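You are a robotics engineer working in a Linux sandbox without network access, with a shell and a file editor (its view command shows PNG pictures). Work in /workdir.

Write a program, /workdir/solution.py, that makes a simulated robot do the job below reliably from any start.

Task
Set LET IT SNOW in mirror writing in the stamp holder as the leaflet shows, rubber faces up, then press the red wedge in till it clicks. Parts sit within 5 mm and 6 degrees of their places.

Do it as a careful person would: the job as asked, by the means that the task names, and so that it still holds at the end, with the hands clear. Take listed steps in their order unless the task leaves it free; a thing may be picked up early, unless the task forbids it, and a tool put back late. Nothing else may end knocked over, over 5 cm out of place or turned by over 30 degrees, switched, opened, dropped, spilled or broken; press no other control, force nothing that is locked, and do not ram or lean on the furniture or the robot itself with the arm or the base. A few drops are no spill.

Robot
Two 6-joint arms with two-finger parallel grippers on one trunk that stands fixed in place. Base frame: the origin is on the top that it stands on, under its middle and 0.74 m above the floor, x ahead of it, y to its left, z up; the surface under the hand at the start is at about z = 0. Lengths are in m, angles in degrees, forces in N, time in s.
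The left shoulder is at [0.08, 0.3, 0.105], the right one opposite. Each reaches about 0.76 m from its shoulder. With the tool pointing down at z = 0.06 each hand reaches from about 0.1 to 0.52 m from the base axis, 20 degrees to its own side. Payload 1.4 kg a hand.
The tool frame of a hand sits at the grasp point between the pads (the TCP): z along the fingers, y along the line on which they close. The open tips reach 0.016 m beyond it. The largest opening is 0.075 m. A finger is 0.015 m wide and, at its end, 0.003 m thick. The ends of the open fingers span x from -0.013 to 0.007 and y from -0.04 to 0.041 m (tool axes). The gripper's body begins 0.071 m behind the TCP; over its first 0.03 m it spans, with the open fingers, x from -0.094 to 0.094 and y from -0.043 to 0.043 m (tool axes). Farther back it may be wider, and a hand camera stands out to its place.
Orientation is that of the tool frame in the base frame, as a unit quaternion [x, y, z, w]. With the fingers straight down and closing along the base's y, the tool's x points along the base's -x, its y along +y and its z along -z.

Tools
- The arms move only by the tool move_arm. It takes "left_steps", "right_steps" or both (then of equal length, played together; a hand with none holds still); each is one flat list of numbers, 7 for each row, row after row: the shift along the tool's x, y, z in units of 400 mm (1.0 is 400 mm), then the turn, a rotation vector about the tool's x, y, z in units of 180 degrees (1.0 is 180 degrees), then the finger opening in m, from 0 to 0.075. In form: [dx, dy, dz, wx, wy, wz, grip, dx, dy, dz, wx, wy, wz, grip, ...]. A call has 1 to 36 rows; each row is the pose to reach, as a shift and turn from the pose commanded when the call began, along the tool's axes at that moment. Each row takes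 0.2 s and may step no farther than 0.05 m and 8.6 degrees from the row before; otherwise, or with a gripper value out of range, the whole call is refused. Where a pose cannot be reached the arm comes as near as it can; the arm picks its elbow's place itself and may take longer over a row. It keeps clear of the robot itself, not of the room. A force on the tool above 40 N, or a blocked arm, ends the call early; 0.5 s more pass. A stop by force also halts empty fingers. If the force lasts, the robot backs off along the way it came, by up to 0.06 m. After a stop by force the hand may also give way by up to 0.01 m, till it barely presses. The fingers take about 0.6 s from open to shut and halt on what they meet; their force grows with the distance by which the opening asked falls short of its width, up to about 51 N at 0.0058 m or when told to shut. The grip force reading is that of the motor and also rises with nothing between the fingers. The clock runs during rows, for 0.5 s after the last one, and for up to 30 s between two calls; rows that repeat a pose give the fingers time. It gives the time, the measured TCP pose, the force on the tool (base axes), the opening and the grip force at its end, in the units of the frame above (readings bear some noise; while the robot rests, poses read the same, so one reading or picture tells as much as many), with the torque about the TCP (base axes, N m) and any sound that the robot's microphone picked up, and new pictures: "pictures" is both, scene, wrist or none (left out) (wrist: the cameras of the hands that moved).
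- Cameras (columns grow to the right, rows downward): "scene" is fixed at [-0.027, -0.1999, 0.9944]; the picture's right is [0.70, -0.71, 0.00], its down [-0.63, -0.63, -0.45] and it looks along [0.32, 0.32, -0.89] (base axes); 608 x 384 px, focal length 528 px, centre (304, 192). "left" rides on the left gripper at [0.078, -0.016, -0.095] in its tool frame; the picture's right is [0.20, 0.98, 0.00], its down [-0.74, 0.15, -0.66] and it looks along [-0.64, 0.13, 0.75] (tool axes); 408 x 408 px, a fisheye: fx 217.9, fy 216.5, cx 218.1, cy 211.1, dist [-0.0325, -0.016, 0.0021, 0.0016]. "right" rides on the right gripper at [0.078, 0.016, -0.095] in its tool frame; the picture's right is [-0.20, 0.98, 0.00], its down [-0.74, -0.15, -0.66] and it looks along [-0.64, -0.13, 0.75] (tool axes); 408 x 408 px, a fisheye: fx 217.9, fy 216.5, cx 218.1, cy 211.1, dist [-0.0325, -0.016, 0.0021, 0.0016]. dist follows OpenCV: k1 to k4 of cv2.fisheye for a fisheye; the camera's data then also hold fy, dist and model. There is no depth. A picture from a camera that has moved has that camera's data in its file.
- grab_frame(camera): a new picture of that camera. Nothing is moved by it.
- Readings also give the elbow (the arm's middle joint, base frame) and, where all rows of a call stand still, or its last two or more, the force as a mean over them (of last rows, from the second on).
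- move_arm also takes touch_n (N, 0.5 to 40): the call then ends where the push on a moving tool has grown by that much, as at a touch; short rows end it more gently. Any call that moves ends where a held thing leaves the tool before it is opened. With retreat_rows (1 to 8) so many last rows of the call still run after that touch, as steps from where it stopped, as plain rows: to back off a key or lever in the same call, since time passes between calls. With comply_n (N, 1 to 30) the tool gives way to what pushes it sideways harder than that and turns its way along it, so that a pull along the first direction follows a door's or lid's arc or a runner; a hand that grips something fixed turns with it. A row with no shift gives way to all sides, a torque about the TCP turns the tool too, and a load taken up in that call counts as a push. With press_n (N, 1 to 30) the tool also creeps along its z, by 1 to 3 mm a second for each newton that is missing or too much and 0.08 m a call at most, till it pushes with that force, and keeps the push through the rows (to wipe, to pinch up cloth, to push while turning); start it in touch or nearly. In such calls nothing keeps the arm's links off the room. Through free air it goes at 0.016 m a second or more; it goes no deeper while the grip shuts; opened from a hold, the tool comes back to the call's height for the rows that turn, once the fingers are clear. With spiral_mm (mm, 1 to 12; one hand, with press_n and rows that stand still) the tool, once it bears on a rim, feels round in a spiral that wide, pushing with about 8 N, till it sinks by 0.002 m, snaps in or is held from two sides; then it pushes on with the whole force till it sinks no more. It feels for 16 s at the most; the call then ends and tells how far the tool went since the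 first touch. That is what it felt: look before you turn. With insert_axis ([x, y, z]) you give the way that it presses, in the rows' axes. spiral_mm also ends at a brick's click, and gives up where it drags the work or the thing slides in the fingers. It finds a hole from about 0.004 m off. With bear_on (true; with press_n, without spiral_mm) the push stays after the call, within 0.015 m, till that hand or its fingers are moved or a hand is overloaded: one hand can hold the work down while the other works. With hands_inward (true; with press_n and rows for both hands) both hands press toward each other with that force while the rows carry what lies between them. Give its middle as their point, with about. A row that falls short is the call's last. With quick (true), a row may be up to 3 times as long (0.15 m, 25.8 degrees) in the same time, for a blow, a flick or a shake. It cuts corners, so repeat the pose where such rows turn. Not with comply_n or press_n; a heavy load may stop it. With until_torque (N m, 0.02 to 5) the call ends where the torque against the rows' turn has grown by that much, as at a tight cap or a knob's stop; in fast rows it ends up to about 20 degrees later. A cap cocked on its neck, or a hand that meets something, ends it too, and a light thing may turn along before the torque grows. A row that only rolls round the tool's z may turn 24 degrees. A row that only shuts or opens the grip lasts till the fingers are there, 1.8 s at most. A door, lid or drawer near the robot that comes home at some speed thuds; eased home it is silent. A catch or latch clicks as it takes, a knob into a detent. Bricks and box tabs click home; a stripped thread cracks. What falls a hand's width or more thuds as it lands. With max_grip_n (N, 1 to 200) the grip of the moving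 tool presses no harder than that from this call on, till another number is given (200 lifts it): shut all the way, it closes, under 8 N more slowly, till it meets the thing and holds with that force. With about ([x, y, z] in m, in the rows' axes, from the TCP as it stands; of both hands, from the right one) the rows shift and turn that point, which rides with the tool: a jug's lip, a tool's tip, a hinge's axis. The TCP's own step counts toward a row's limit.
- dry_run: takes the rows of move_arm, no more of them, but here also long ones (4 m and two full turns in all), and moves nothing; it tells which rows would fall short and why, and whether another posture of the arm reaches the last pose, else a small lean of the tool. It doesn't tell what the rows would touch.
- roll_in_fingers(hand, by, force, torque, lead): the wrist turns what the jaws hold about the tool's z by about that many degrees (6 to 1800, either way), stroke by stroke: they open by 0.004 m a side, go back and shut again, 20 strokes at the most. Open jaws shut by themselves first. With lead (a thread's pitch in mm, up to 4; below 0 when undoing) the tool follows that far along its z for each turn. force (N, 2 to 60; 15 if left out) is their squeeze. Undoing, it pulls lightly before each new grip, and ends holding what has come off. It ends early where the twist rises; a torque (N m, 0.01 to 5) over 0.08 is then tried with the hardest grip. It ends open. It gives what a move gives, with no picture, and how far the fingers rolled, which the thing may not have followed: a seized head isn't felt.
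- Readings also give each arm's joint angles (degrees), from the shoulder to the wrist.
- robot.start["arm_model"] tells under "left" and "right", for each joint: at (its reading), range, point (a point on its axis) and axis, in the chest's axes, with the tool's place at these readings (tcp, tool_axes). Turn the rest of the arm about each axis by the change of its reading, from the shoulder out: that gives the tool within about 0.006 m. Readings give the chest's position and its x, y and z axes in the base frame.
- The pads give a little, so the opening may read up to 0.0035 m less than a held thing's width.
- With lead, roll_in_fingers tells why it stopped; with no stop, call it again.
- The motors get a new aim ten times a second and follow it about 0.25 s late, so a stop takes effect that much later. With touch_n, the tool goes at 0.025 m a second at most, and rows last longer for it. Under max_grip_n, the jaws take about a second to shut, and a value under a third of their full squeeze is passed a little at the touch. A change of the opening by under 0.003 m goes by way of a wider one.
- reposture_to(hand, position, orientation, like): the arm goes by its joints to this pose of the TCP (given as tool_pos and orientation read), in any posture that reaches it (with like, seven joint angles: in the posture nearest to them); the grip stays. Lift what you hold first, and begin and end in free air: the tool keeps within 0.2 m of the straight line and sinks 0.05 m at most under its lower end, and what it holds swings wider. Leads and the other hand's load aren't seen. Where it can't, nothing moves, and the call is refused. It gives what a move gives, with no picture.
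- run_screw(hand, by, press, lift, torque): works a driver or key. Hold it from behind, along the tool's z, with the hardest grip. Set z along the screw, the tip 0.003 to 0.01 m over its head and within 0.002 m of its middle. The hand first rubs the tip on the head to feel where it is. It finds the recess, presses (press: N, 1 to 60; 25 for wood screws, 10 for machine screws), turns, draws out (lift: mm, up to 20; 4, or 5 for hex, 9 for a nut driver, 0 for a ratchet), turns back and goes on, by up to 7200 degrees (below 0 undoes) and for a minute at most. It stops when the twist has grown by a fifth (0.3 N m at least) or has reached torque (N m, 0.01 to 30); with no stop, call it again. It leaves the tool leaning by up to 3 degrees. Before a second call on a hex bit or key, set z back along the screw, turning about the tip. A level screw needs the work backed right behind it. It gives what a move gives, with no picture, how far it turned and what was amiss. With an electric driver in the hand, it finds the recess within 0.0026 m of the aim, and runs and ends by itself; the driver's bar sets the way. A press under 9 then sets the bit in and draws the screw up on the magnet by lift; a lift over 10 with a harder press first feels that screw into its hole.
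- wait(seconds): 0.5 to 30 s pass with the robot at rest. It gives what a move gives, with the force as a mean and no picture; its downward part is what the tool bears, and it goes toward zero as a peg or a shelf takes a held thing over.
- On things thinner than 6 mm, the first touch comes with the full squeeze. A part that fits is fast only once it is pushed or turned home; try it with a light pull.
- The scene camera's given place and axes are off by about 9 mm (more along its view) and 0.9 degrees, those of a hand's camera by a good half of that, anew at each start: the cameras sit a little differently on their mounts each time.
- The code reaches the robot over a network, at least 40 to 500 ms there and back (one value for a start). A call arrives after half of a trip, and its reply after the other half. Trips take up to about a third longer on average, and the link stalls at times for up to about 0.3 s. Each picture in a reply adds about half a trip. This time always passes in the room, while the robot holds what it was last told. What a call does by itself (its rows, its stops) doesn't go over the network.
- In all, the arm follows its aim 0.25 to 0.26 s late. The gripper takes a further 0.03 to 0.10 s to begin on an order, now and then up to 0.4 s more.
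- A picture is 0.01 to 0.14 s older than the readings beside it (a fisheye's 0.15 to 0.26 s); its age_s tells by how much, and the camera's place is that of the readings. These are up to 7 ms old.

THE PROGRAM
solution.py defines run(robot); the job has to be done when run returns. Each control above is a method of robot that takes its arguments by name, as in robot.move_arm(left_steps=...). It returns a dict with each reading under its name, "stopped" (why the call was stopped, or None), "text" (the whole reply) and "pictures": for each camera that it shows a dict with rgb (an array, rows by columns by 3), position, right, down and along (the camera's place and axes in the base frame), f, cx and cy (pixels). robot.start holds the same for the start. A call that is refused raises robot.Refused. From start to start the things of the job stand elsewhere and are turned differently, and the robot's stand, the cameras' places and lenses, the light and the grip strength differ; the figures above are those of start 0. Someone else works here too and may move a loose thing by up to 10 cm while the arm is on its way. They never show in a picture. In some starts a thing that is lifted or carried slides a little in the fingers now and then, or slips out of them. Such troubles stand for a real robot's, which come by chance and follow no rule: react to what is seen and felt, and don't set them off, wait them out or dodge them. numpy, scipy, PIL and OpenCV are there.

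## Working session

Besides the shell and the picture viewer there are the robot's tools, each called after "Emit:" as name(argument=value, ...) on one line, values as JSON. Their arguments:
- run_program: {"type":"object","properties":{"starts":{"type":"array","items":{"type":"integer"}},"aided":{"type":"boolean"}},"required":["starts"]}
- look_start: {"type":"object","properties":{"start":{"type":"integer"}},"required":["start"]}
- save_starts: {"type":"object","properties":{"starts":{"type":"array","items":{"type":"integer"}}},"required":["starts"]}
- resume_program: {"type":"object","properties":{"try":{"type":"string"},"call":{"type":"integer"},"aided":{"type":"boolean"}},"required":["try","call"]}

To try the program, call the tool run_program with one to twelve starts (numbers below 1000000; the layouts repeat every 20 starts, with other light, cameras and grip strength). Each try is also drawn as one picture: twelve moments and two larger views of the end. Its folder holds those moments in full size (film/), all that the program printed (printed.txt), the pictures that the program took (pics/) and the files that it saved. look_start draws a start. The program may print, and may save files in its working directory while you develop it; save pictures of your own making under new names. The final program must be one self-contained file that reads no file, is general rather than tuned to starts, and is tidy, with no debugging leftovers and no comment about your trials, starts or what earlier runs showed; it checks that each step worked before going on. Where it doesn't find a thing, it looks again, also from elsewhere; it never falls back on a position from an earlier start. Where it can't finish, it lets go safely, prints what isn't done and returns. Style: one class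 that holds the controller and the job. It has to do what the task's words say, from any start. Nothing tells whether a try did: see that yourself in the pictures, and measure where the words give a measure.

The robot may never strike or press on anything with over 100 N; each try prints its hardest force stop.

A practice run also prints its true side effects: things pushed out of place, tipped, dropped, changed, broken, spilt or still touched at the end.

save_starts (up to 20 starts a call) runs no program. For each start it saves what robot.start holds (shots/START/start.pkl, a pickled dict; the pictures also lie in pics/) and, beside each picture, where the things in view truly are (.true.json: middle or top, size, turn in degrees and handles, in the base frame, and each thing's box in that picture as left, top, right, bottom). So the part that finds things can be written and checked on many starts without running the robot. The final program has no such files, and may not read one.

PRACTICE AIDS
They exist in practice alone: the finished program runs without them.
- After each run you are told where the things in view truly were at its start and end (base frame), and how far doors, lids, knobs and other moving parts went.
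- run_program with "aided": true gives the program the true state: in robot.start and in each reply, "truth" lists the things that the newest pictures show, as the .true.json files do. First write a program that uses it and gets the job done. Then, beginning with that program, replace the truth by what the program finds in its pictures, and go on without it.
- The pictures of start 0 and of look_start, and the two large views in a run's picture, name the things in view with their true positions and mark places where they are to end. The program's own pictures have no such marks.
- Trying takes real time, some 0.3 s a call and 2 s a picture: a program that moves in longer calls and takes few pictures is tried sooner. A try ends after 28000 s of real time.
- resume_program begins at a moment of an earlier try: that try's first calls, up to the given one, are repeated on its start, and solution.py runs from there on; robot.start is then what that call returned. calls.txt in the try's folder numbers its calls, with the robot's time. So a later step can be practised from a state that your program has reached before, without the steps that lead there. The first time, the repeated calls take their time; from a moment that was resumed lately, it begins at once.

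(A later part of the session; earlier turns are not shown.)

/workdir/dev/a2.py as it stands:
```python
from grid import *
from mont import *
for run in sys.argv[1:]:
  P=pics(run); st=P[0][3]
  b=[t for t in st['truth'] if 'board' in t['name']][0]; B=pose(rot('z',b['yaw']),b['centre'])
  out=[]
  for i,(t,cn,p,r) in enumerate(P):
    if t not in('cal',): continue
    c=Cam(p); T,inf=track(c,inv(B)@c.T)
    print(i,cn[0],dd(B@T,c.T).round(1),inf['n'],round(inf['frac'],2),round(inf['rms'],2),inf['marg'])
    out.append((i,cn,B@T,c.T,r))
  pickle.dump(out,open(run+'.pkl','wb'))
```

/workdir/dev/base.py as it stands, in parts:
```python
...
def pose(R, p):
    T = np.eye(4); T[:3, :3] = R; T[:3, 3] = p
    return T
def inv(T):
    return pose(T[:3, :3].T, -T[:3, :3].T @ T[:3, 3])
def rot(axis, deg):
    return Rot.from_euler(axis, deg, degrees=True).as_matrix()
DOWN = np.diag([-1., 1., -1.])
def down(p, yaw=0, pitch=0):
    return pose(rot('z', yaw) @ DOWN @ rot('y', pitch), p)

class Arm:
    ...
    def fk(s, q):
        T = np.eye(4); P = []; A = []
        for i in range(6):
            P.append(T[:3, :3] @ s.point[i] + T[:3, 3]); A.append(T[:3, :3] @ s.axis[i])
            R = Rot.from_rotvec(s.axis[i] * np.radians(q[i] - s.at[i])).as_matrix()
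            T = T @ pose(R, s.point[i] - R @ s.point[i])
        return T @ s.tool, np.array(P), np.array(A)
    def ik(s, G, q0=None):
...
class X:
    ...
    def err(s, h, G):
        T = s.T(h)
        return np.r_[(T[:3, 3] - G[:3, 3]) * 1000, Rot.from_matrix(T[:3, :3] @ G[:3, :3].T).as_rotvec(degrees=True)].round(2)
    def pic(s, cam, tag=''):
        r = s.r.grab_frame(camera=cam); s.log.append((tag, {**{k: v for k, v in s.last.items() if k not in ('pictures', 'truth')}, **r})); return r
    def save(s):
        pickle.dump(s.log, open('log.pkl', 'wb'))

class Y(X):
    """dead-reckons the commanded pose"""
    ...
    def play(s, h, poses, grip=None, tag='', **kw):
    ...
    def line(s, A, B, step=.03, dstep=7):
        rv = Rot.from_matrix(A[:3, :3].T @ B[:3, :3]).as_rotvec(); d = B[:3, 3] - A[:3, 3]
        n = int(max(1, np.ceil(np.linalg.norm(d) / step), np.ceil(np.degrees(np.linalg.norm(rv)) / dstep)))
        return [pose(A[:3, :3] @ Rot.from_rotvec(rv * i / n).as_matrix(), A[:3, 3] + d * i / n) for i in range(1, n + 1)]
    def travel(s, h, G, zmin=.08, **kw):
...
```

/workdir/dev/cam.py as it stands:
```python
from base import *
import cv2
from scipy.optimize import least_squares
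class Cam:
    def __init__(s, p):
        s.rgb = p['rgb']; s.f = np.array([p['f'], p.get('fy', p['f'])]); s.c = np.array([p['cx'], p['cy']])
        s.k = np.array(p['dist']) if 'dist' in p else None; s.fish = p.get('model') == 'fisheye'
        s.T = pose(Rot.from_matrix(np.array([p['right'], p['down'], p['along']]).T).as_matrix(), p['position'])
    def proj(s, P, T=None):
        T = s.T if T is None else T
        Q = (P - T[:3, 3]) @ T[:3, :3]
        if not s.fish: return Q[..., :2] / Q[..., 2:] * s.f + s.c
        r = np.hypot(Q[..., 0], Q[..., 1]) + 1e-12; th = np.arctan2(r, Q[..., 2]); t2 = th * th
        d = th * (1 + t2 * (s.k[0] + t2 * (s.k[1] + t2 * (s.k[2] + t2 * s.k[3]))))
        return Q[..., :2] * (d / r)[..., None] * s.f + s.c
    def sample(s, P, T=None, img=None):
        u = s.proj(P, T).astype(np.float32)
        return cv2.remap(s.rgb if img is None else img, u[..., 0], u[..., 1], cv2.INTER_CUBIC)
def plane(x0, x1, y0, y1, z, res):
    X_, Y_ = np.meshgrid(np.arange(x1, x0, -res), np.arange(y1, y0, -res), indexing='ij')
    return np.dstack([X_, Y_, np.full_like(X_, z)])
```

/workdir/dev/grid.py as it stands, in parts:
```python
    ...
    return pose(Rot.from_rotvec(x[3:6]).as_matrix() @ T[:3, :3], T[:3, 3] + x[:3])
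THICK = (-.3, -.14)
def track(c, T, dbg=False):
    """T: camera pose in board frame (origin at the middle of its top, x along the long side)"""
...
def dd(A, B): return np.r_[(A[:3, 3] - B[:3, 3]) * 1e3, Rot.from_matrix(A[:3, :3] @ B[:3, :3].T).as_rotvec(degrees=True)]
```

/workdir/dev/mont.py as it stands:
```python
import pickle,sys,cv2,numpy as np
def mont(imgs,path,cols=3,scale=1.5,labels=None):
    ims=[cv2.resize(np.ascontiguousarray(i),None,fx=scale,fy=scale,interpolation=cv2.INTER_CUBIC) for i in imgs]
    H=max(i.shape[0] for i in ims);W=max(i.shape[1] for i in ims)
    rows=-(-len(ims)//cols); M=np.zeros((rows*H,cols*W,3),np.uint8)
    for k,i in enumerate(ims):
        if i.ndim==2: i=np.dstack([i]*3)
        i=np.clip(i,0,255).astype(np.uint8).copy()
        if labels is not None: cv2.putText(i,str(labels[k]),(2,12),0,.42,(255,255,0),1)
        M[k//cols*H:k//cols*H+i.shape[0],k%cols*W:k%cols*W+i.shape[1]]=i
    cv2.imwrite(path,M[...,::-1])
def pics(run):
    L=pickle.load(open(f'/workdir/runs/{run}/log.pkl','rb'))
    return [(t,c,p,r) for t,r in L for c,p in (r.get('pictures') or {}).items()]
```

```bash
cd /workdir/dev; cat > a3.py <<'E'
from grid import *
for run in sys.argv[1:]:
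  D=pickle.load(open(run+'.pkl','rb')); L=pickle.load(open(f'../runs/{run}/log.pkl','rb')); st=L[0][1]
  for h in ('left','right'):
    a=Arm(st['arm_model'][h],np.array(st['chest position']))
    rows=[];ys=[]
    for i,cn,Tt,Tr,r in D:
        if cn!=h: continue
        q=np.array(r[h+'_joint angles'])[[0,1,3,4,5,6]]
        T,P,A=a.fk(q); y=dd(Tt,Tr)
        if run.endswith('17') and i==10: continue
        J=np.vstack([np.cross(A,Tr[:3,3]-P).T*1e3*np.pi/180,A.T])
        M=np.kron(np.eye(2),T[:3,:3])
        # gravity torque: point masses
        pts=[(P[1]+P[2])/2,(P[2]+P[3])/2,P[4],P[5]+.05*T[:3,2]]; ms=[1.,1.,.5,1.]; first=[1,2,3,5]
        tau=np.array([sum(m*np.cross(p-P[j],[0,0,-9.8])@A[j] for p,m,f in zip(pts,ms,first) if f>=j) for j in range(6)])
        qc=a.ik(r['cmd'][h],q)[0]
        base=np.vstack([np.hstack([np.eye(3),np.cross(np.eye(3),Tr[:3,3]-P[0]).T*17.45]),np.hstack([np.zeros((3,3)),np.eye(3)])])
        rows.append(dict(off=J,mount=M,sag=(J*tau)[:,1:5],lag=J*np.clip((qc-q)/.4,-1,1),gain=J*(q-a.at)/90,base=base,sg=(J*np.tanh(tau/.1))[:,3:5])); ys.append(y)
    y=np.concatenate(ys); W=np.tile([1,1,1,3,3,3],len(ys))
    for keys in (['off','mount'],['off','mount','sag'],['off','mount','sag','lag'],['off','mount','sag','gain'],['off','mount','sag','base'],['off','mount','sag','lag','gain','base']):
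        A=np.vstack([np.hstack([r[k] for k in keys]) for r in rows])
        x=np.linalg.solve((A*W[:,None]).T@(A*W[:,None])+.02*np.eye(A.shape[1]),(A*W[:,None]).T@(y*W))
        res=(y-A@x).reshape(-1,6)
        print(run,h,keys,res.std(0).round(2))
        if len(keys) in (6,):
            o=0
            for k in keys: n=rows[0][k].shape[1]; print('    ',k,x[o:o+n].round(2)); o+=n
E
python3 a3.py 005_start2 005_start17 | sed 's/  */ /g'
```

```text
005_start2 left ['off', 'mount'] [1.08 1.03 1.17 0.31 0.26 0.25]
005_start2 left ['off', 'mount', 'sag'] [1.04 1.05 1. 0.26 0.17 0.25]
005_start2 left ['off', 'mount', 'sag', 'lag'] [1.09 0.9 1.02 0.24 0.17 0.19]
005_start2 left ['off', 'mount', 'sag', 'gain'] [0.71 1.04 0.96 0.26 0.17 0.23]
005_start2 left ['off', 'mount', 'sag', 'base'] [0.4 0.54 0.45 0.11 0.13 0.18]
005_start2 left ['off', 'mount', 'sag', 'lag', 'gain', 'base'] [0.4 0.37 0.37 0.08 0.1 0.1 ]
 off [-0.51 -0.06 1.11 -2.15 -3.98 0.15]
 mount [ 6.55 -1.17 -4.18 0.02 0.21 0.27]
 sag [ 0.09 -0.08 0.61 0.51]
 lag [-0.12 -0.03 -0.03 -0.08 -0.09 -0.15]
 gain [-0.57 -1. -0.01 1.12 -0.22 0.13]
 base [ 4. 4.82 -1.43 0.5 -1.16 0.53]
005_start2 right ['off', 'mount'] [0.94 1.65 1.53 0.39 0.19 0.23]
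005_start2 right ['off', 'mount', 'sag'] [0.91 1.65 1.47 0.4 0.13 0.22]
005_start2 right ['off', 'mount', 'sag', 'lag'] [0.7 1.4 1.44 0.38 0.15 0.17]
005_start2 right ['off', 'mount', 'sag', 'gain'] [0.96 1.24 1.43 0.39 0.14 0.27]
005_start2 right ['off', 'mount', 'sag', 'base'] [0.63 0.62 0.34 0.09 0.11 0.15]
005_start2 right ['off', 'mount', 'sag', 'lag', 'gain', 'base'] [0.47 0.47 0.22 0.07 0.08 0.11]
 off [-0.06 0.93 -0.02 -0.89 -0.48 0.17]
 mount [-1.01 1.1 -9. -0.61 -0.02 -1.87]
 sag [ 0.02 0.02 0.46 -0.02]
 lag [-0.2 -0.06 -0.04 -0.06 -0.15 -0.1 ]
 gain [ 0.09 0.44 0.39 0.29 -0.43 -0.06]
 base [ 9.37 0.05 -3.08 -0.1 -1.41 -0.06]
005_start17 left ['off', 'mount'] [0.64 0.58 0.75 0.23 0.17 0.25]
005_start17 left ['off', 'mount', 'sag'] [0.57 0.58 0.48 0.17 0.1 0.24]
005_start17 left ['off', 'mount', 'sag', 'lag'] [0.56 0.61 0.37 0.13 0.09 0.15]
005_start17 left ['off', 'mount', 'sag', 'gain'] [0.59 0.54 0.44 0.16 0.11 0.21]
005_start17 left ['off', 'mount', 'sag', 'base'] [0.53 0.49 0.35 0.15 0.11 0.24]
005_start17 left ['off', 'mount', 'sag', 'lag', 'gain', 'base'] [0.5 0.46 0.24 0.08 0.08 0.12]
 off [ 0.19 -2.15 0.29 -2.65 0.82 0.97]
 mount [-4.8 -0.34 -6.36 -0.23 0.45 0.07]
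 sag [ 0.18 -0.08 0.1 0.44]
 lag [-0.02 -0.06 -0.02 -0.08 -0.11 -0.18]
 gain [-0.12 -1.48 -0.06 -0.39 -0.26 -0.1 ]
 base [-1.91 0.63 -3.69 0.14 0.28 -0.2 ]
005_start17 right ['off', 'mount'] [1.12 1.51 1.04 0.35 0.25 0.35]
005_start17 right ['off', 'mount', 'sag'] [1.02 1.57 0.76 0.31 0.2 0.37]
005_start17 right ['off', 'mount', 'sag', 'lag'] [0.88 1.5 0.79 0.28 0.15 0.26]
005_start17 right ['off', 'mount', 'sag', 'gain'] [1.13 1.29 0.77 0.3 0.2 0.34]
005_start17 right ['off', 'mount', 'sag', 'base'] [0.8 0.57 0.44 0.2 0.17 0.33]
005_start17 right ['off', 'mount', 'sag', 'lag', 'gain', 'base'] [0.5 0.3 0.36 0.12 0.1 0.19]
 off [-0.15 1.12 -0.28 -1.08 -1.81 -1.95]
 mount [-11.96 -0.47 1.8 -0.34 -0.32 0.63]
 sag [-0.03 0.16 0.43 0.06]
 lag [-0.19 -0.06 -0.03 -0.16 -0.16 -0.24]
 gain [-0.45 0.86 -0.03 0.4 -0.88 -0.09]
 base [ 9.45 -0.57 -0.29 0.01 -0.96 -0.15]
```

```bash
cd /workdir/dev; python3 -c "
from mont import *
P=[p for p in pics('005_start2') if p[0]=='finger']
ims=[np.clip((p[2]['rgb'][150:350,60:360]/255.)**.6*300,0,255) for p in P]
mont([ims[i] for i in (0,3,5,6,9,11)],'../v/a.png',3,2,[P[i][3][P[i][1]+'_gripper_width'] for i in (0,3,5,6,9,11)])
from PIL import Image
im=Image.open('../shots/14/pics/000_scene.png').crop((100,20,380,230)); im=Image.eval(im,lambda v:int(255*(v/255)**.6)); im.resize((im.width*4,im.height*4),Image.LANCZOS).save('../v/b.png')
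"
```

```text
(no output)
```

View /workdir/v/a.png

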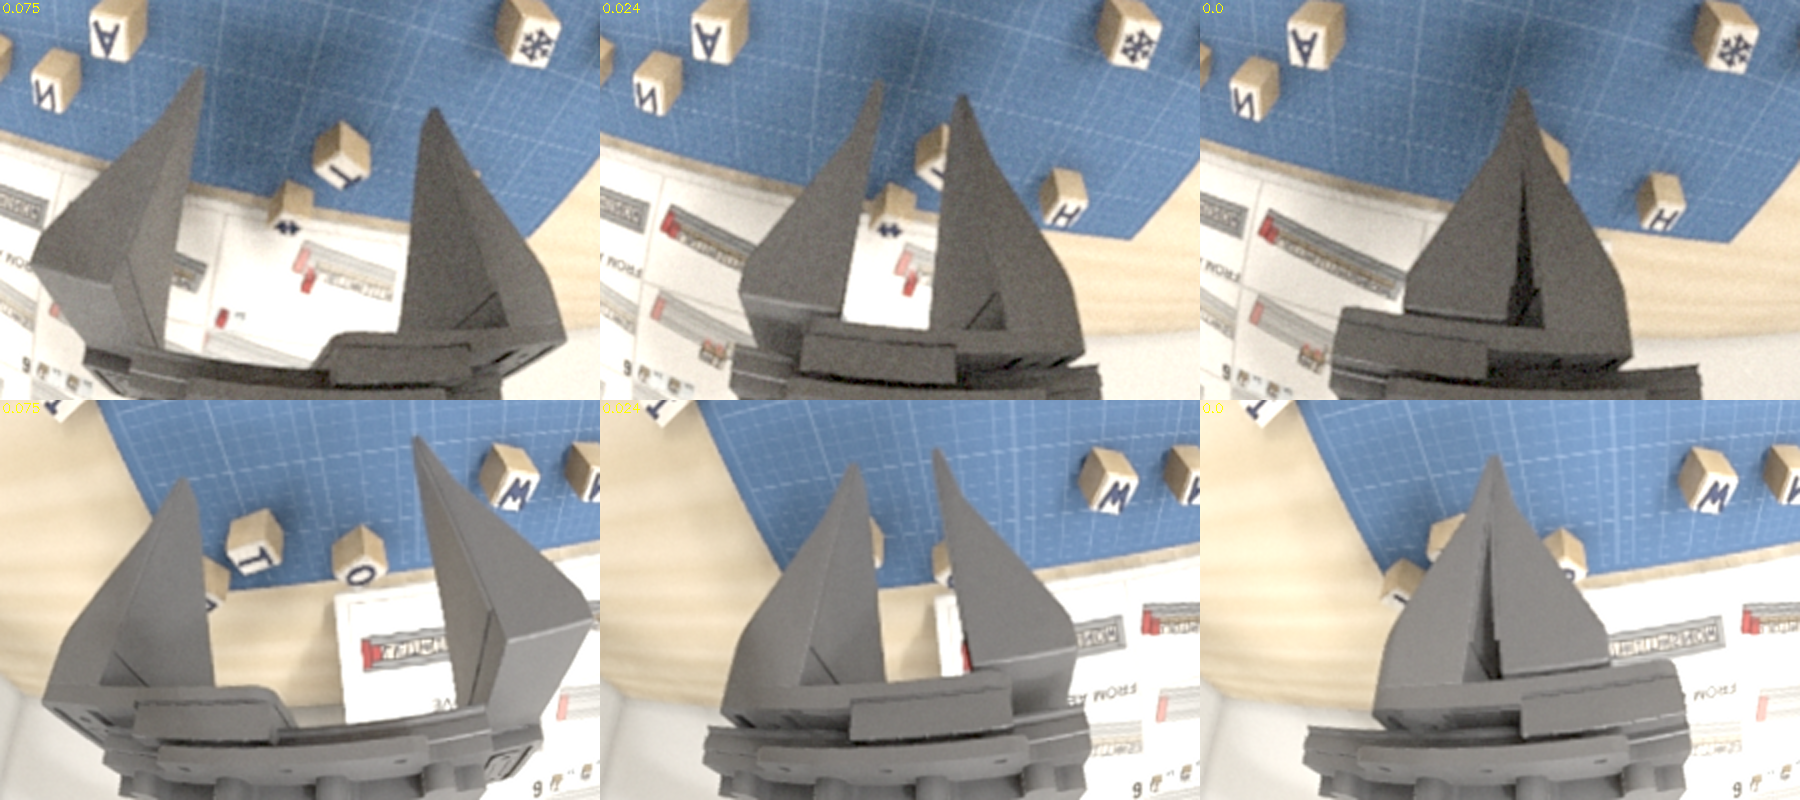

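View /workdir/v/b.png

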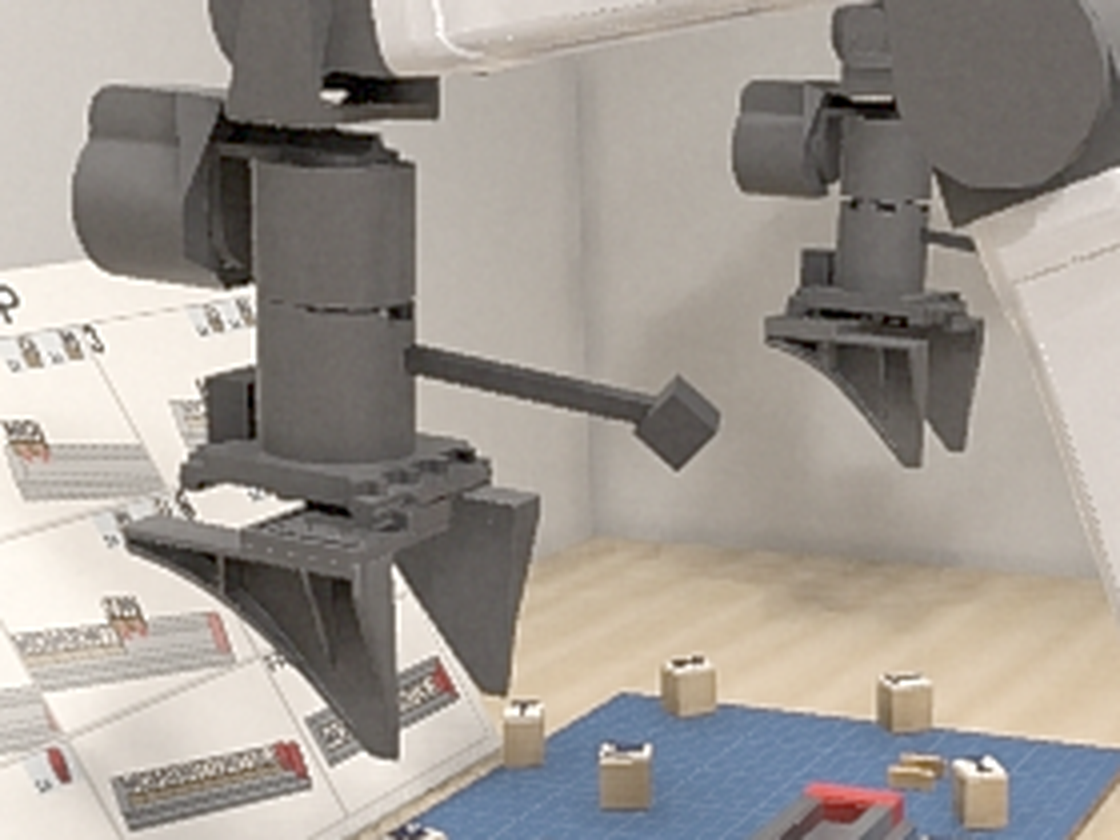

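```bash
cd /workdir/dev; cat > e3.py <<'E'
def run(robot):
    x = Y(robot)
    tr = robot.start['truth']
    def go(h, G, tag):
        q, e, m = x.arm[h].ik(G)
        if e > 1e-4 or m < 2: print('skip', tag); return False
        up = x.cmd[h].copy(); up[2, 3] = max(up[2, 3], .09); x.play(h, x.line(x.cmd[h], up))
        U = G.copy(); U[2, 3] = max(U[2, 3], .09)
        x.travel(h, U); x.play(h, x.line(U, G) + [G]); x.pic(h, tag); return True
    x.travel('left', down([.27, .42, .13], 20))
    cur = 'right'
    things = sorted([t for t in tr if 'letter' in t['name'] or 'snow' in t['name']], key=lambda t: t['centre'][1])
    for h in ('right', 'left'):
        sg = 1 if h == 'left' else -1
        for t in things:
            c = np.array(t['centre'])
            if (c[1] > .1) != (h == 'left'): continue
            az = np.degrees(np.arctan2(c[1] - .3 * sg, c[0] - .06))
            for dy in (50, -50, 80, -80, 20, -20, 0):
                R = rot('z', az + dy); p = c + R @ [.055, 0, 0]; p[2] = .068
                if p[0] > .52: continue
                G = pose(rot('z', az) @ rot('y', -12 if np.hypot(c[0] - .06, c[1] - .3 * sg) < .44 else -22) @ rot('z', dy) @ DOWN, p)
                if go(h, G, 'glyph ' + t['name']): break
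        if h == 'right':
            for yaw, pit in ((0, -35), (60, -35), (-60, -35), (90, -30)):
                R = rot('z', yaw); go(h, down(np.array([.269, -.238, .07]) + R @ [.03, 0, 0], yaw, pit), 'wedge')
            for p, yaw, pit in (([.31, -.07, .065], 90, -10), ([.31, -.04, .065], 90, 0), ([.31, -.09, .065], 90, -35), ([.33, -.10, .07], 0, -35), ([.36, -.10, .065], 0, 0), ([.35, -.0, .07], 30, -15), ([.31, .02, .07], 90, 0)):
                go(h, down(p, yaw, pit), 'holder')
            x.travel(h, down([.27, -.42, .13], -20))
        else:
            for p, yaw, pit in (([.31, .12, .065], -90, -35), ([.31, .07, .065], -90, 0), ([.33, .14, .07], 0, -35), ([.37, .14, .065], 0, 0), ([.31, -.07, .065], -90, -20)):
                go(h, down(p, yaw, pit), 'holder')
    go('left', down([.33, .10, .075], 0), 'hand')
    go('right', down([.33, -.06, .15], 90, -35), 'side')
    go('right', down([.39, -.05, .14], 90, -40), 'side')
    x.play('left', [x.cmd['left']] * 3, grip=.024); x.pic('left', 'hand'); x.pic('right', 'side')
    x.save()
E
cat base.py e3.py > ../solution.py
```

```text
(no output)
```

Emit:
run_program(starts=[2], aided=true)

```text
start 2: the program ran to its end; ended at 223 s after 133 calls; force stops 0; side effects: none; picture: runs/006_start2/film.png
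truly, at the start (base frame, m): stamp holder middle [0.31, 0.02, 0.021], turned -90.0 degrees; letter w stamp middle [0.437, -0.081, 0.024], turned -109.0 degrees; letter o stamp middle [0.484, -0.168, 0.024], turned -144.0 degrees; letter n stamp middle [0.44, -0.025, 0.024], turned -95.0 degrees; letter s stamp middle [0.254, 0.023, 0.024], turned 96.0 degrees; snowflake stamp middle [0.347, 0.21, 0.024], turned 99.0 degrees; letter t stamp middle [0.451, 0.148, 0.024], turned -32.0 degrees; letter i stamp middle [0.342, -0.289, 0.024], turned 22.0 degrees; snowflake stamp middle [0.509, 0.129, 0.024], turned -108.0 degrees; letter t stamp middle [0.46, -0.225, 0.024], turned 14.0 degrees; letter e stamp middle [0.33, 0.276, 0.024], turned 91.0 degrees; letter l stamp middle [0.493, -0.269, 0.024], turned 124.0 degrees; locking wedge middle [0.269, -0.238, 0.025], turned -86.0 degrees; letter h stamp middle [0.465, 0.23, 0.024], turned -90.0 degrees; letter a stamp middle [0.395, 0.02, 0.024], turned -90.0 degrees; blue project board middle [0.37, 0.02, 0.009], turned -90.0 degrees
truly, at the end (base frame, m): stamp holder middle [0.31, 0.02, 0.021], turned -90.0 degrees; letter w stamp middle [0.437, -0.081, 0.024], turned -109.0 degrees; letter o stamp middle [0.484, -0.168, 0.024], turned -145.0 degrees; letter n stamp middle [0.44, -0.025, 0.024], turned -96.0 degrees; letter s stamp middle [0.254, 0.023, 0.024], turned 96.0 degrees; snowflake stamp middle [0.347, 0.21, 0.024], turned 99.0 degrees; letter t stamp middle [0.451, 0.148, 0.024], turned -32.0 degrees; letter i stamp middle [0.342, -0.289, 0.024], turned 22.0 degrees; snowflake stamp middle [0.509, 0.129, 0.024], turned -108.0 degrees; letter t stamp middle [0.46, -0.225, 0.024], turned 14.0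 degrees; letter e stamp middle [0.33, 0.276, 0.024], turned 90.0 degrees; letter l stamp middle [0.493, -0.269, 0.024], turned 124.0 degrees; locking wedge middle [0.269, -0.238, 0.025], turned -86.0 degrees; blue project board middle [0.37, 0.02, 0.009], turned -90.0 degrees; letter a stamp middle [0.394, 0.018, 0.024], turned -90.0 degrees; letter h stamp middle [0.465, 0.23, 0.024], turned -90.0 degrees
```

```bash
cd /workdir/dev; python3 -c "
from mont import *
P=pics('006_start2')
print([(i,p[0][:16],p[1][0]) for i,p in enumerate(P)])
g=lambda t:[(i,p) for i,p in enumerate(P) if p[0]==t]
H=g('holder')
mont([np.clip((p[2]['rgb'][:320]/255.)**.75*280,0,255) for i,p in H],'../v/a.png',4,1.2,[i for i,p in H])
H=g('wedge')+g('side')[:2]
mont([np.clip((p[2]['rgb'][:260,50:380]/255.)**.75*280,0,255) for i,p in H],'../v/b.png',3,1.8,[i for i,p in H])
"
```

```text
[(0, 'start', 's'), (1, 'start', 'r'), (2, 'start', 'l'), (3, 'glyph letter i s', 'r'), (4, 'glyph letter l s', 'r'), (5, 'glyph letter t s', 'r'), (6, 'glyph letter o s', 'r'), (7, 'glyph letter w s', 'r'), (8, 'glyph letter n s', 'r'), (9, 'glyph letter a s', 'r'), (10, 'glyph letter s s', 'r'), (11, 'wedge', 'r'), (12, 'wedge', 'r'), (13, 'wedge', 'r'), (14, 'wedge', 'r'), (15, 'holder', 'r'), (16, 'holder', 'r'), (17, 'holder', 'r'), (18, 'holder', 'r'), (19, 'holder', 'r'), (20, 'holder', 'r'), (21, 'holder', 'r'), (22, 'glyph snowflake ', 'l'), (23, 'glyph letter t s', 'l'), (24, 'glyph snowflake ', 'l'), (25, 'glyph letter h s', 'l'), (26, 'glyph letter e s', 'l'), (27, 'holder', 'l'), (28, 'holder', 'l'), (29, 'holder', 'l'), (30, 'holder', 'l'), (31, 'holder', 'l'), (32, 'hand', 'l'), (33, 'side', 'r'), (34, 'side', 'r'), (35, 'hand', 'l'), (36, 'side', 'r')]
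```

View /workdir/v/a.png

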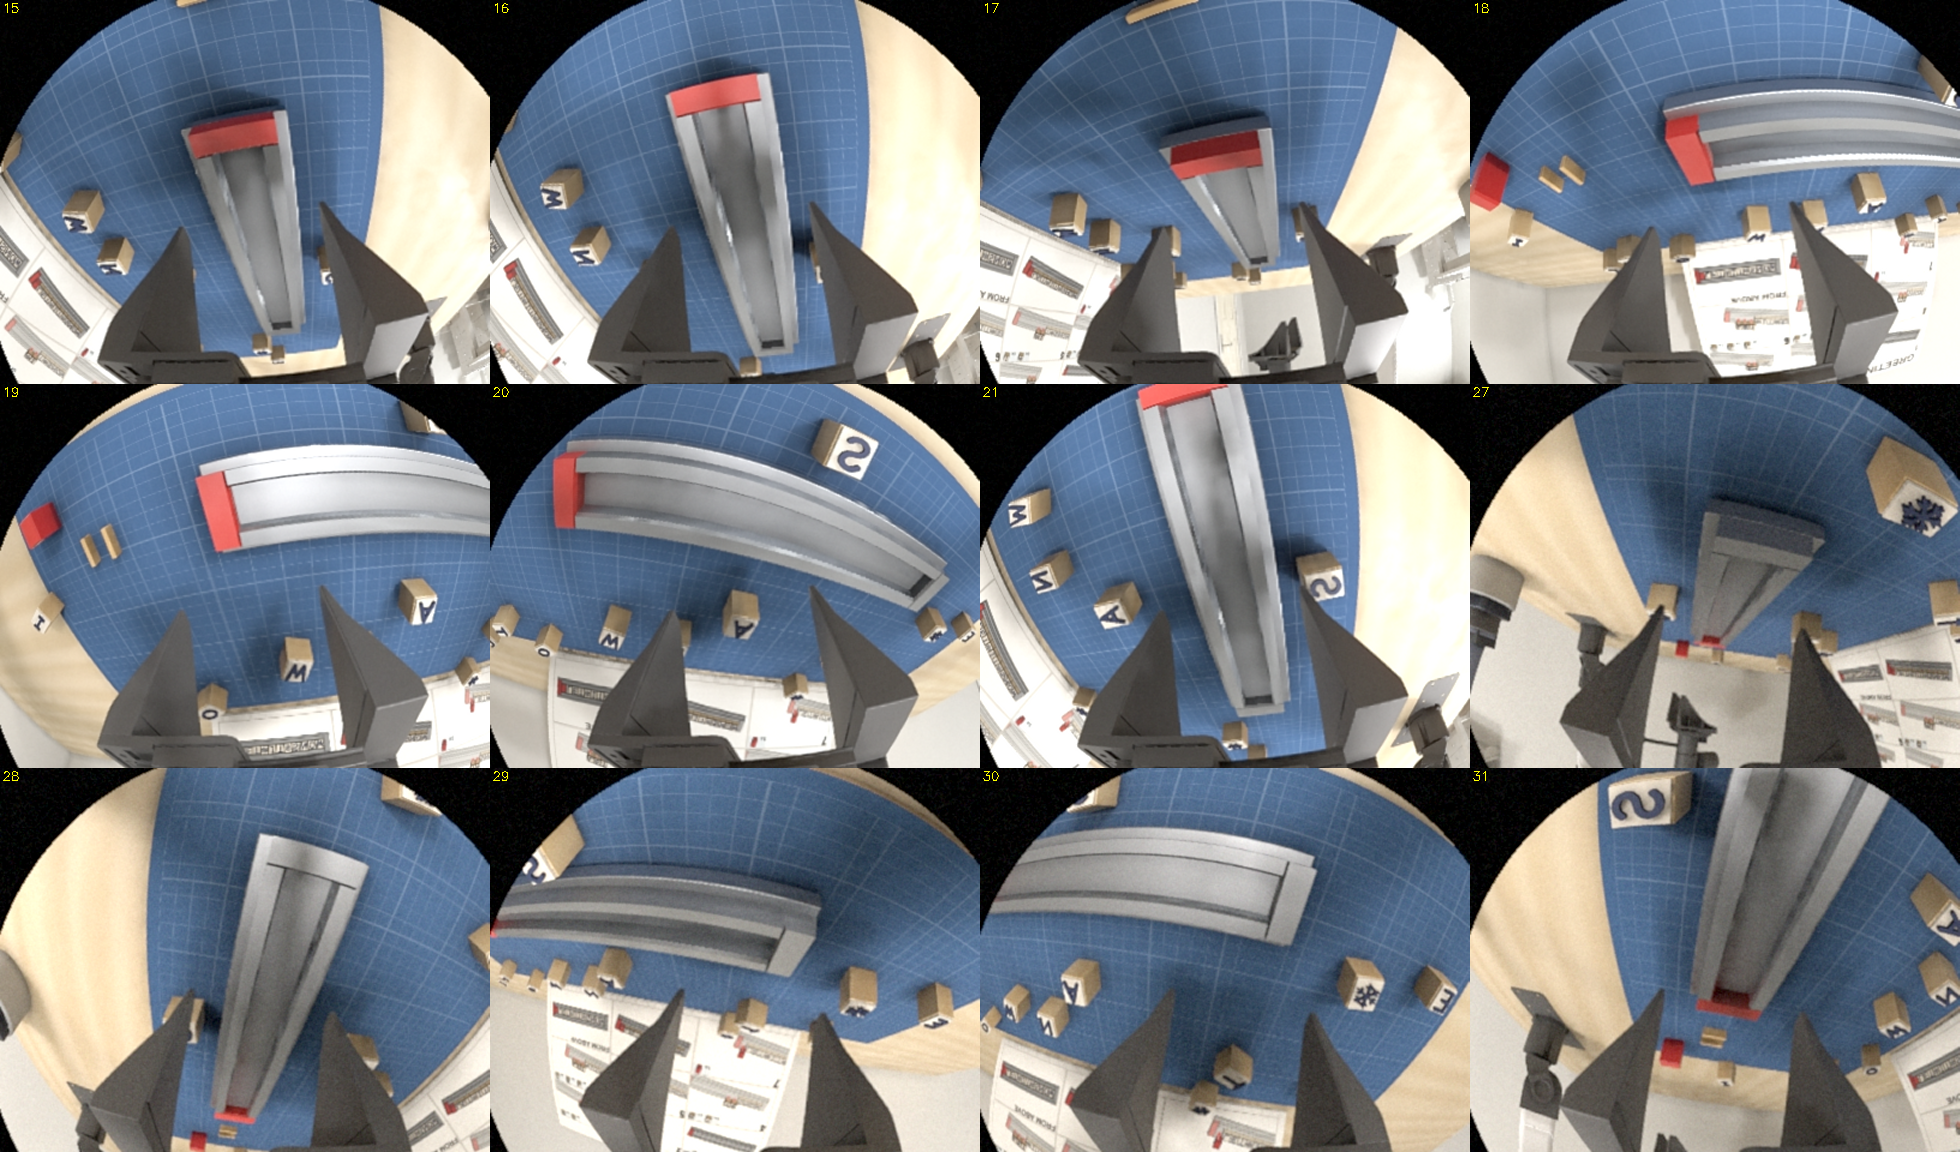

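View /workdir/v/b.png

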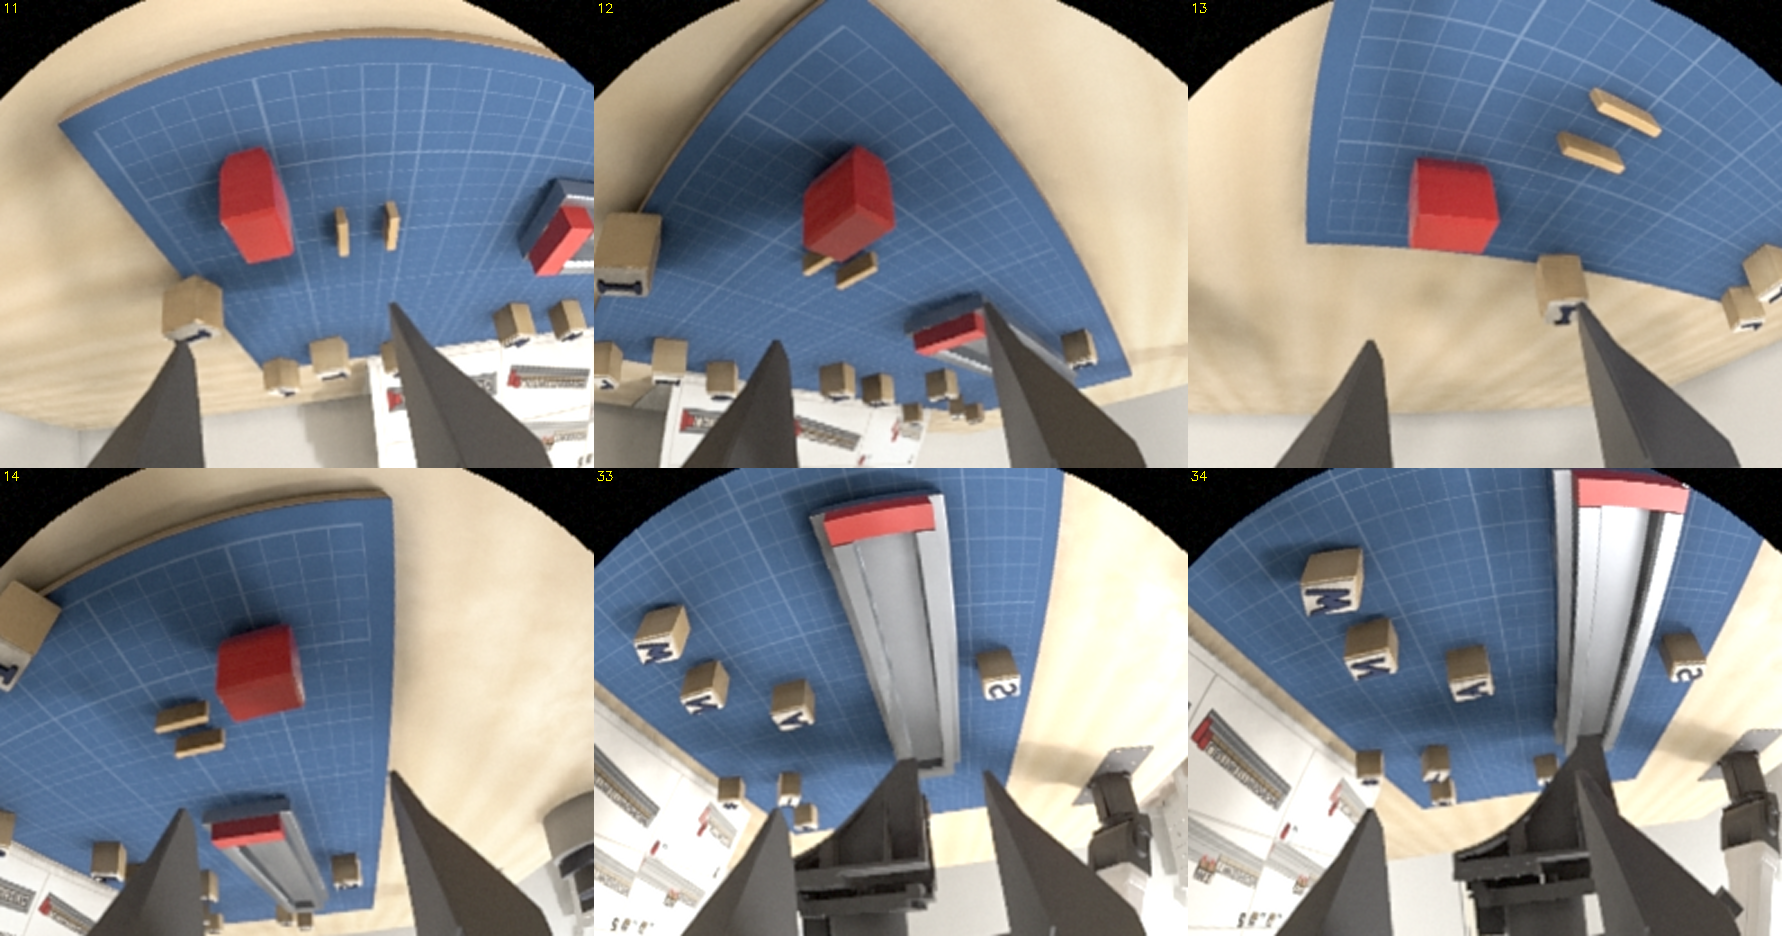

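```bash
cd /workdir/dev; cat > ds.py <<'E'
from grid import *
from mont import *
def dataset(runs, tags=None):
    out=[]
    for run in runs:
        P=pics(run); st=P[0][3]
        b=[t for t in st['truth'] if 'board' in t['name']][0]; B=pose(rot('z',b['yaw']),b['centre'])
        for i,(t,cn,p,r) in enumerate(P):
            if cn=='scene': continue
            c=Cam(p); c.read=c.T; c.tag=t; c.i=i; c.run=run; c.h=cn; c.r=r
            try: T,inf=track(c,inv(B)@c.T)
            except Exception as e: continue
            c.T=B@T; c.inf=inf; c.err=dd(c.T,c.read)
            if inf['frac']>.7 and inf['n']>500 and np.abs(c.err[:3]).max()<(23 if '17' in run else 16) : out.append(c)
            else: print('bad',run,i,c.err.round(1),inf['n'],round(inf['frac'],2),inf['marg'])
    return out
if __name__=='__main__':
    D=dataset(['005_start2','006_start2','005_start17'])
    pickle.dump(D,open('D.pkl','wb')); print(len(D))
E
python3 ds.py
cat > a4.py <<'E'
from ds import *
D=pickle.load(open('D.pkl','rb'))
ims=[];lab=[]
for c in D:
    if c.run=='006_start2' and c.tag.startswith('glyph'):
        ts=[t for t in c.r['truth'] if t['name']==c.tag[6:]]
        t=min(ts,key=lambda t:np.linalg.norm(np.array(t['centre'])-c.T[:3,3]))
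        S=pose(rot('z',t['yaw']),t['centre'])
        g=np.arange(-.016,.016,.0001)+.00005; X_,Y_=np.meshgrid(g,-g)
        P=np.dstack([X_,Y_,np.full_like(X_,.015)])@S[:3,:3].T+S[:3,3]
        im=c.sample(P).copy()
        for v in range(0,320,20):
            for u in range(0,320,20): im[v,u]=(255,0,0)
        cv2.rectangle(im,(60,40),(260,280),(0,255,0),1)
        ims.append(im); lab.append(str((inv(S)@c.T)[:3,3].round(3)))
mont(ims,'../v/a.png',5,1.1,lab)
E
python3 a4.py
```

```text
bad 005_start17 10 [  7.4 -24.6  -0.9   1.5  -2.4   0.4] 3221 0.96 [1.23 2.51]
151
```

View /workdir/v/a.png

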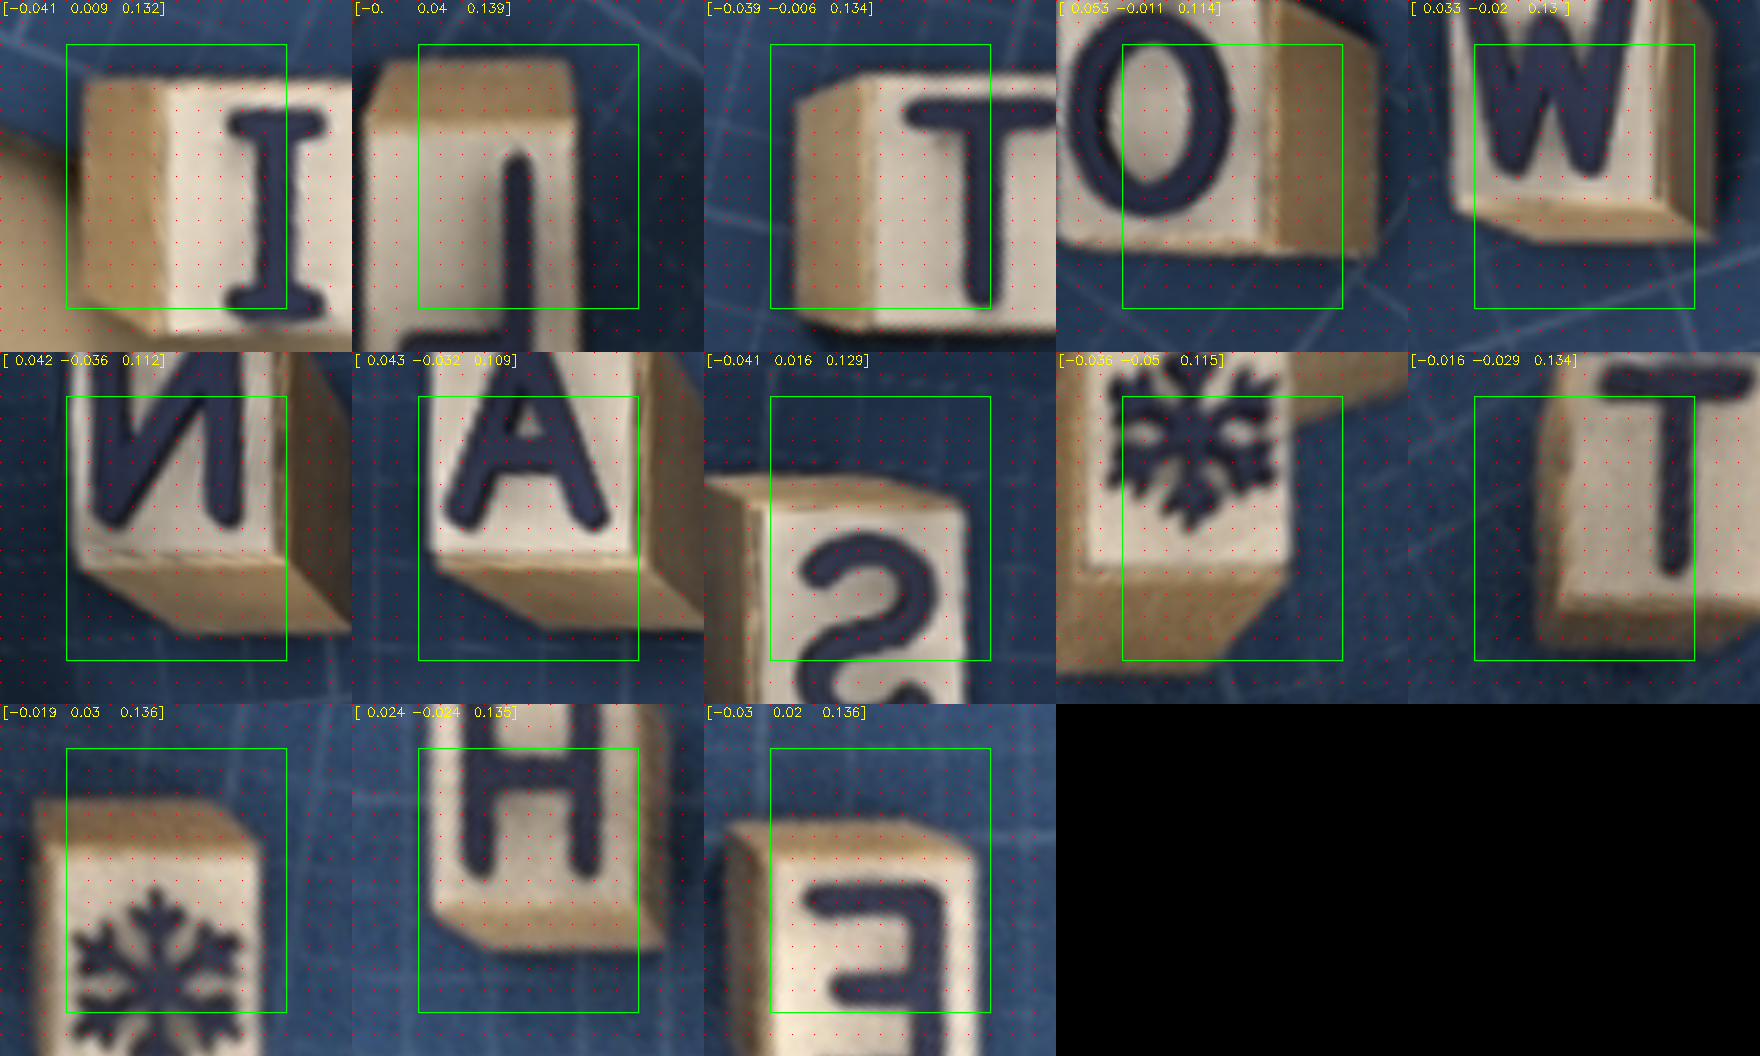

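```bash
cd /workdir/dev; sed -i 's/THICK = (-.3, -.14)/THICK = (0, 0)/' grid.py; python3 ds.py; python3 a4.py; python3 a2.py 005_start2 005_start17 >/dev/null; python3 a3.py 005_start2 005_start17 | sed 's/  */ /g' | grep -v "'gain'\] " | grep -E "'sag'\]|'lag'\]|base"
```

```text
bad 005_start17 10 [ -2.6 -24.6  -0.9   1.5  -2.4   0.4] 3221 0.96 [1.23 2.51]
151
005_start2 left ['off', 'mount', 'sag'] [1.21 1.53 1.79 0.33 0.36 0.24]
005_start2 left ['off', 'mount', 'sag', 'lag'] [1.23 1.42 1.78 0.33 0.34 0.23]
005_start2 left ['off', 'mount', 'sag', 'base'] [0.4 0.53 0.46 0.11 0.13 0.18]
005_start2 left ['off', 'mount', 'sag', 'lag', 'gain', 'base'] [0.4 0.36 0.38 0.08 0.1 0.1 ]
 base [-5.79 4.79 -1.59 0.5 -1.18 0.53]
005_start2 right ['off', 'mount', 'sag'] [0.86 0.98 1.28 0.34 0.23 0.23]
005_start2 right ['off', 'mount', 'sag', 'lag'] [0.59 1.02 1.27 0.31 0.23 0.18]
005_start2 right ['off', 'mount', 'sag', 'base'] [0.63 0.62 0.34 0.09 0.11 0.15]
005_start2 right ['off', 'mount', 'sag', 'lag', 'gain', 'base'] [0.47 0.46 0.22 0.07 0.08 0.11]
 base [-0.41 0.11 -3.36 -0.09 -1.42 -0.06]
005_start17 left ['off', 'mount', 'sag'] [1. 3.05 1.16 0.31 0.29 0.25]
005_start17 left ['off', 'mount', 'sag', 'lag'] [1.17 2.73 0.99 0.33 0.26 0.28]
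005_start17 left ['off', 'mount', 'sag', 'base'] [0.53 0.49 0.36 0.15 0.11 0.24]
005_start17 left ['off', 'mount', 'sag', 'lag', 'gain', 'base'] [0.5 0.46 0.24 0.08 0.08 0.12]
 base [-11.75 0.6 -3.76 0.14 0.27 -0.2 ]
005_start17 right ['off', 'mount', 'sag'] [0.8 0.72 0.73 0.27 0.19 0.36]
005_start17 right ['off', 'mount', 'sag', 'lag'] [0.67 0.57 0.67 0.21 0.14 0.26]
005_start17 right ['off', 'mount', 'sag', 'base'] [0.8 0.56 0.44 0.2 0.17 0.33]
005_start17 right ['off', 'mount', 'sag', 'lag', 'gain', 'base'] [0.5 0.3 0.36 0.12 0.1 0.19]
 base [-0.28 -0.45 -0.49 0.02 -0.98 -0.15]
```

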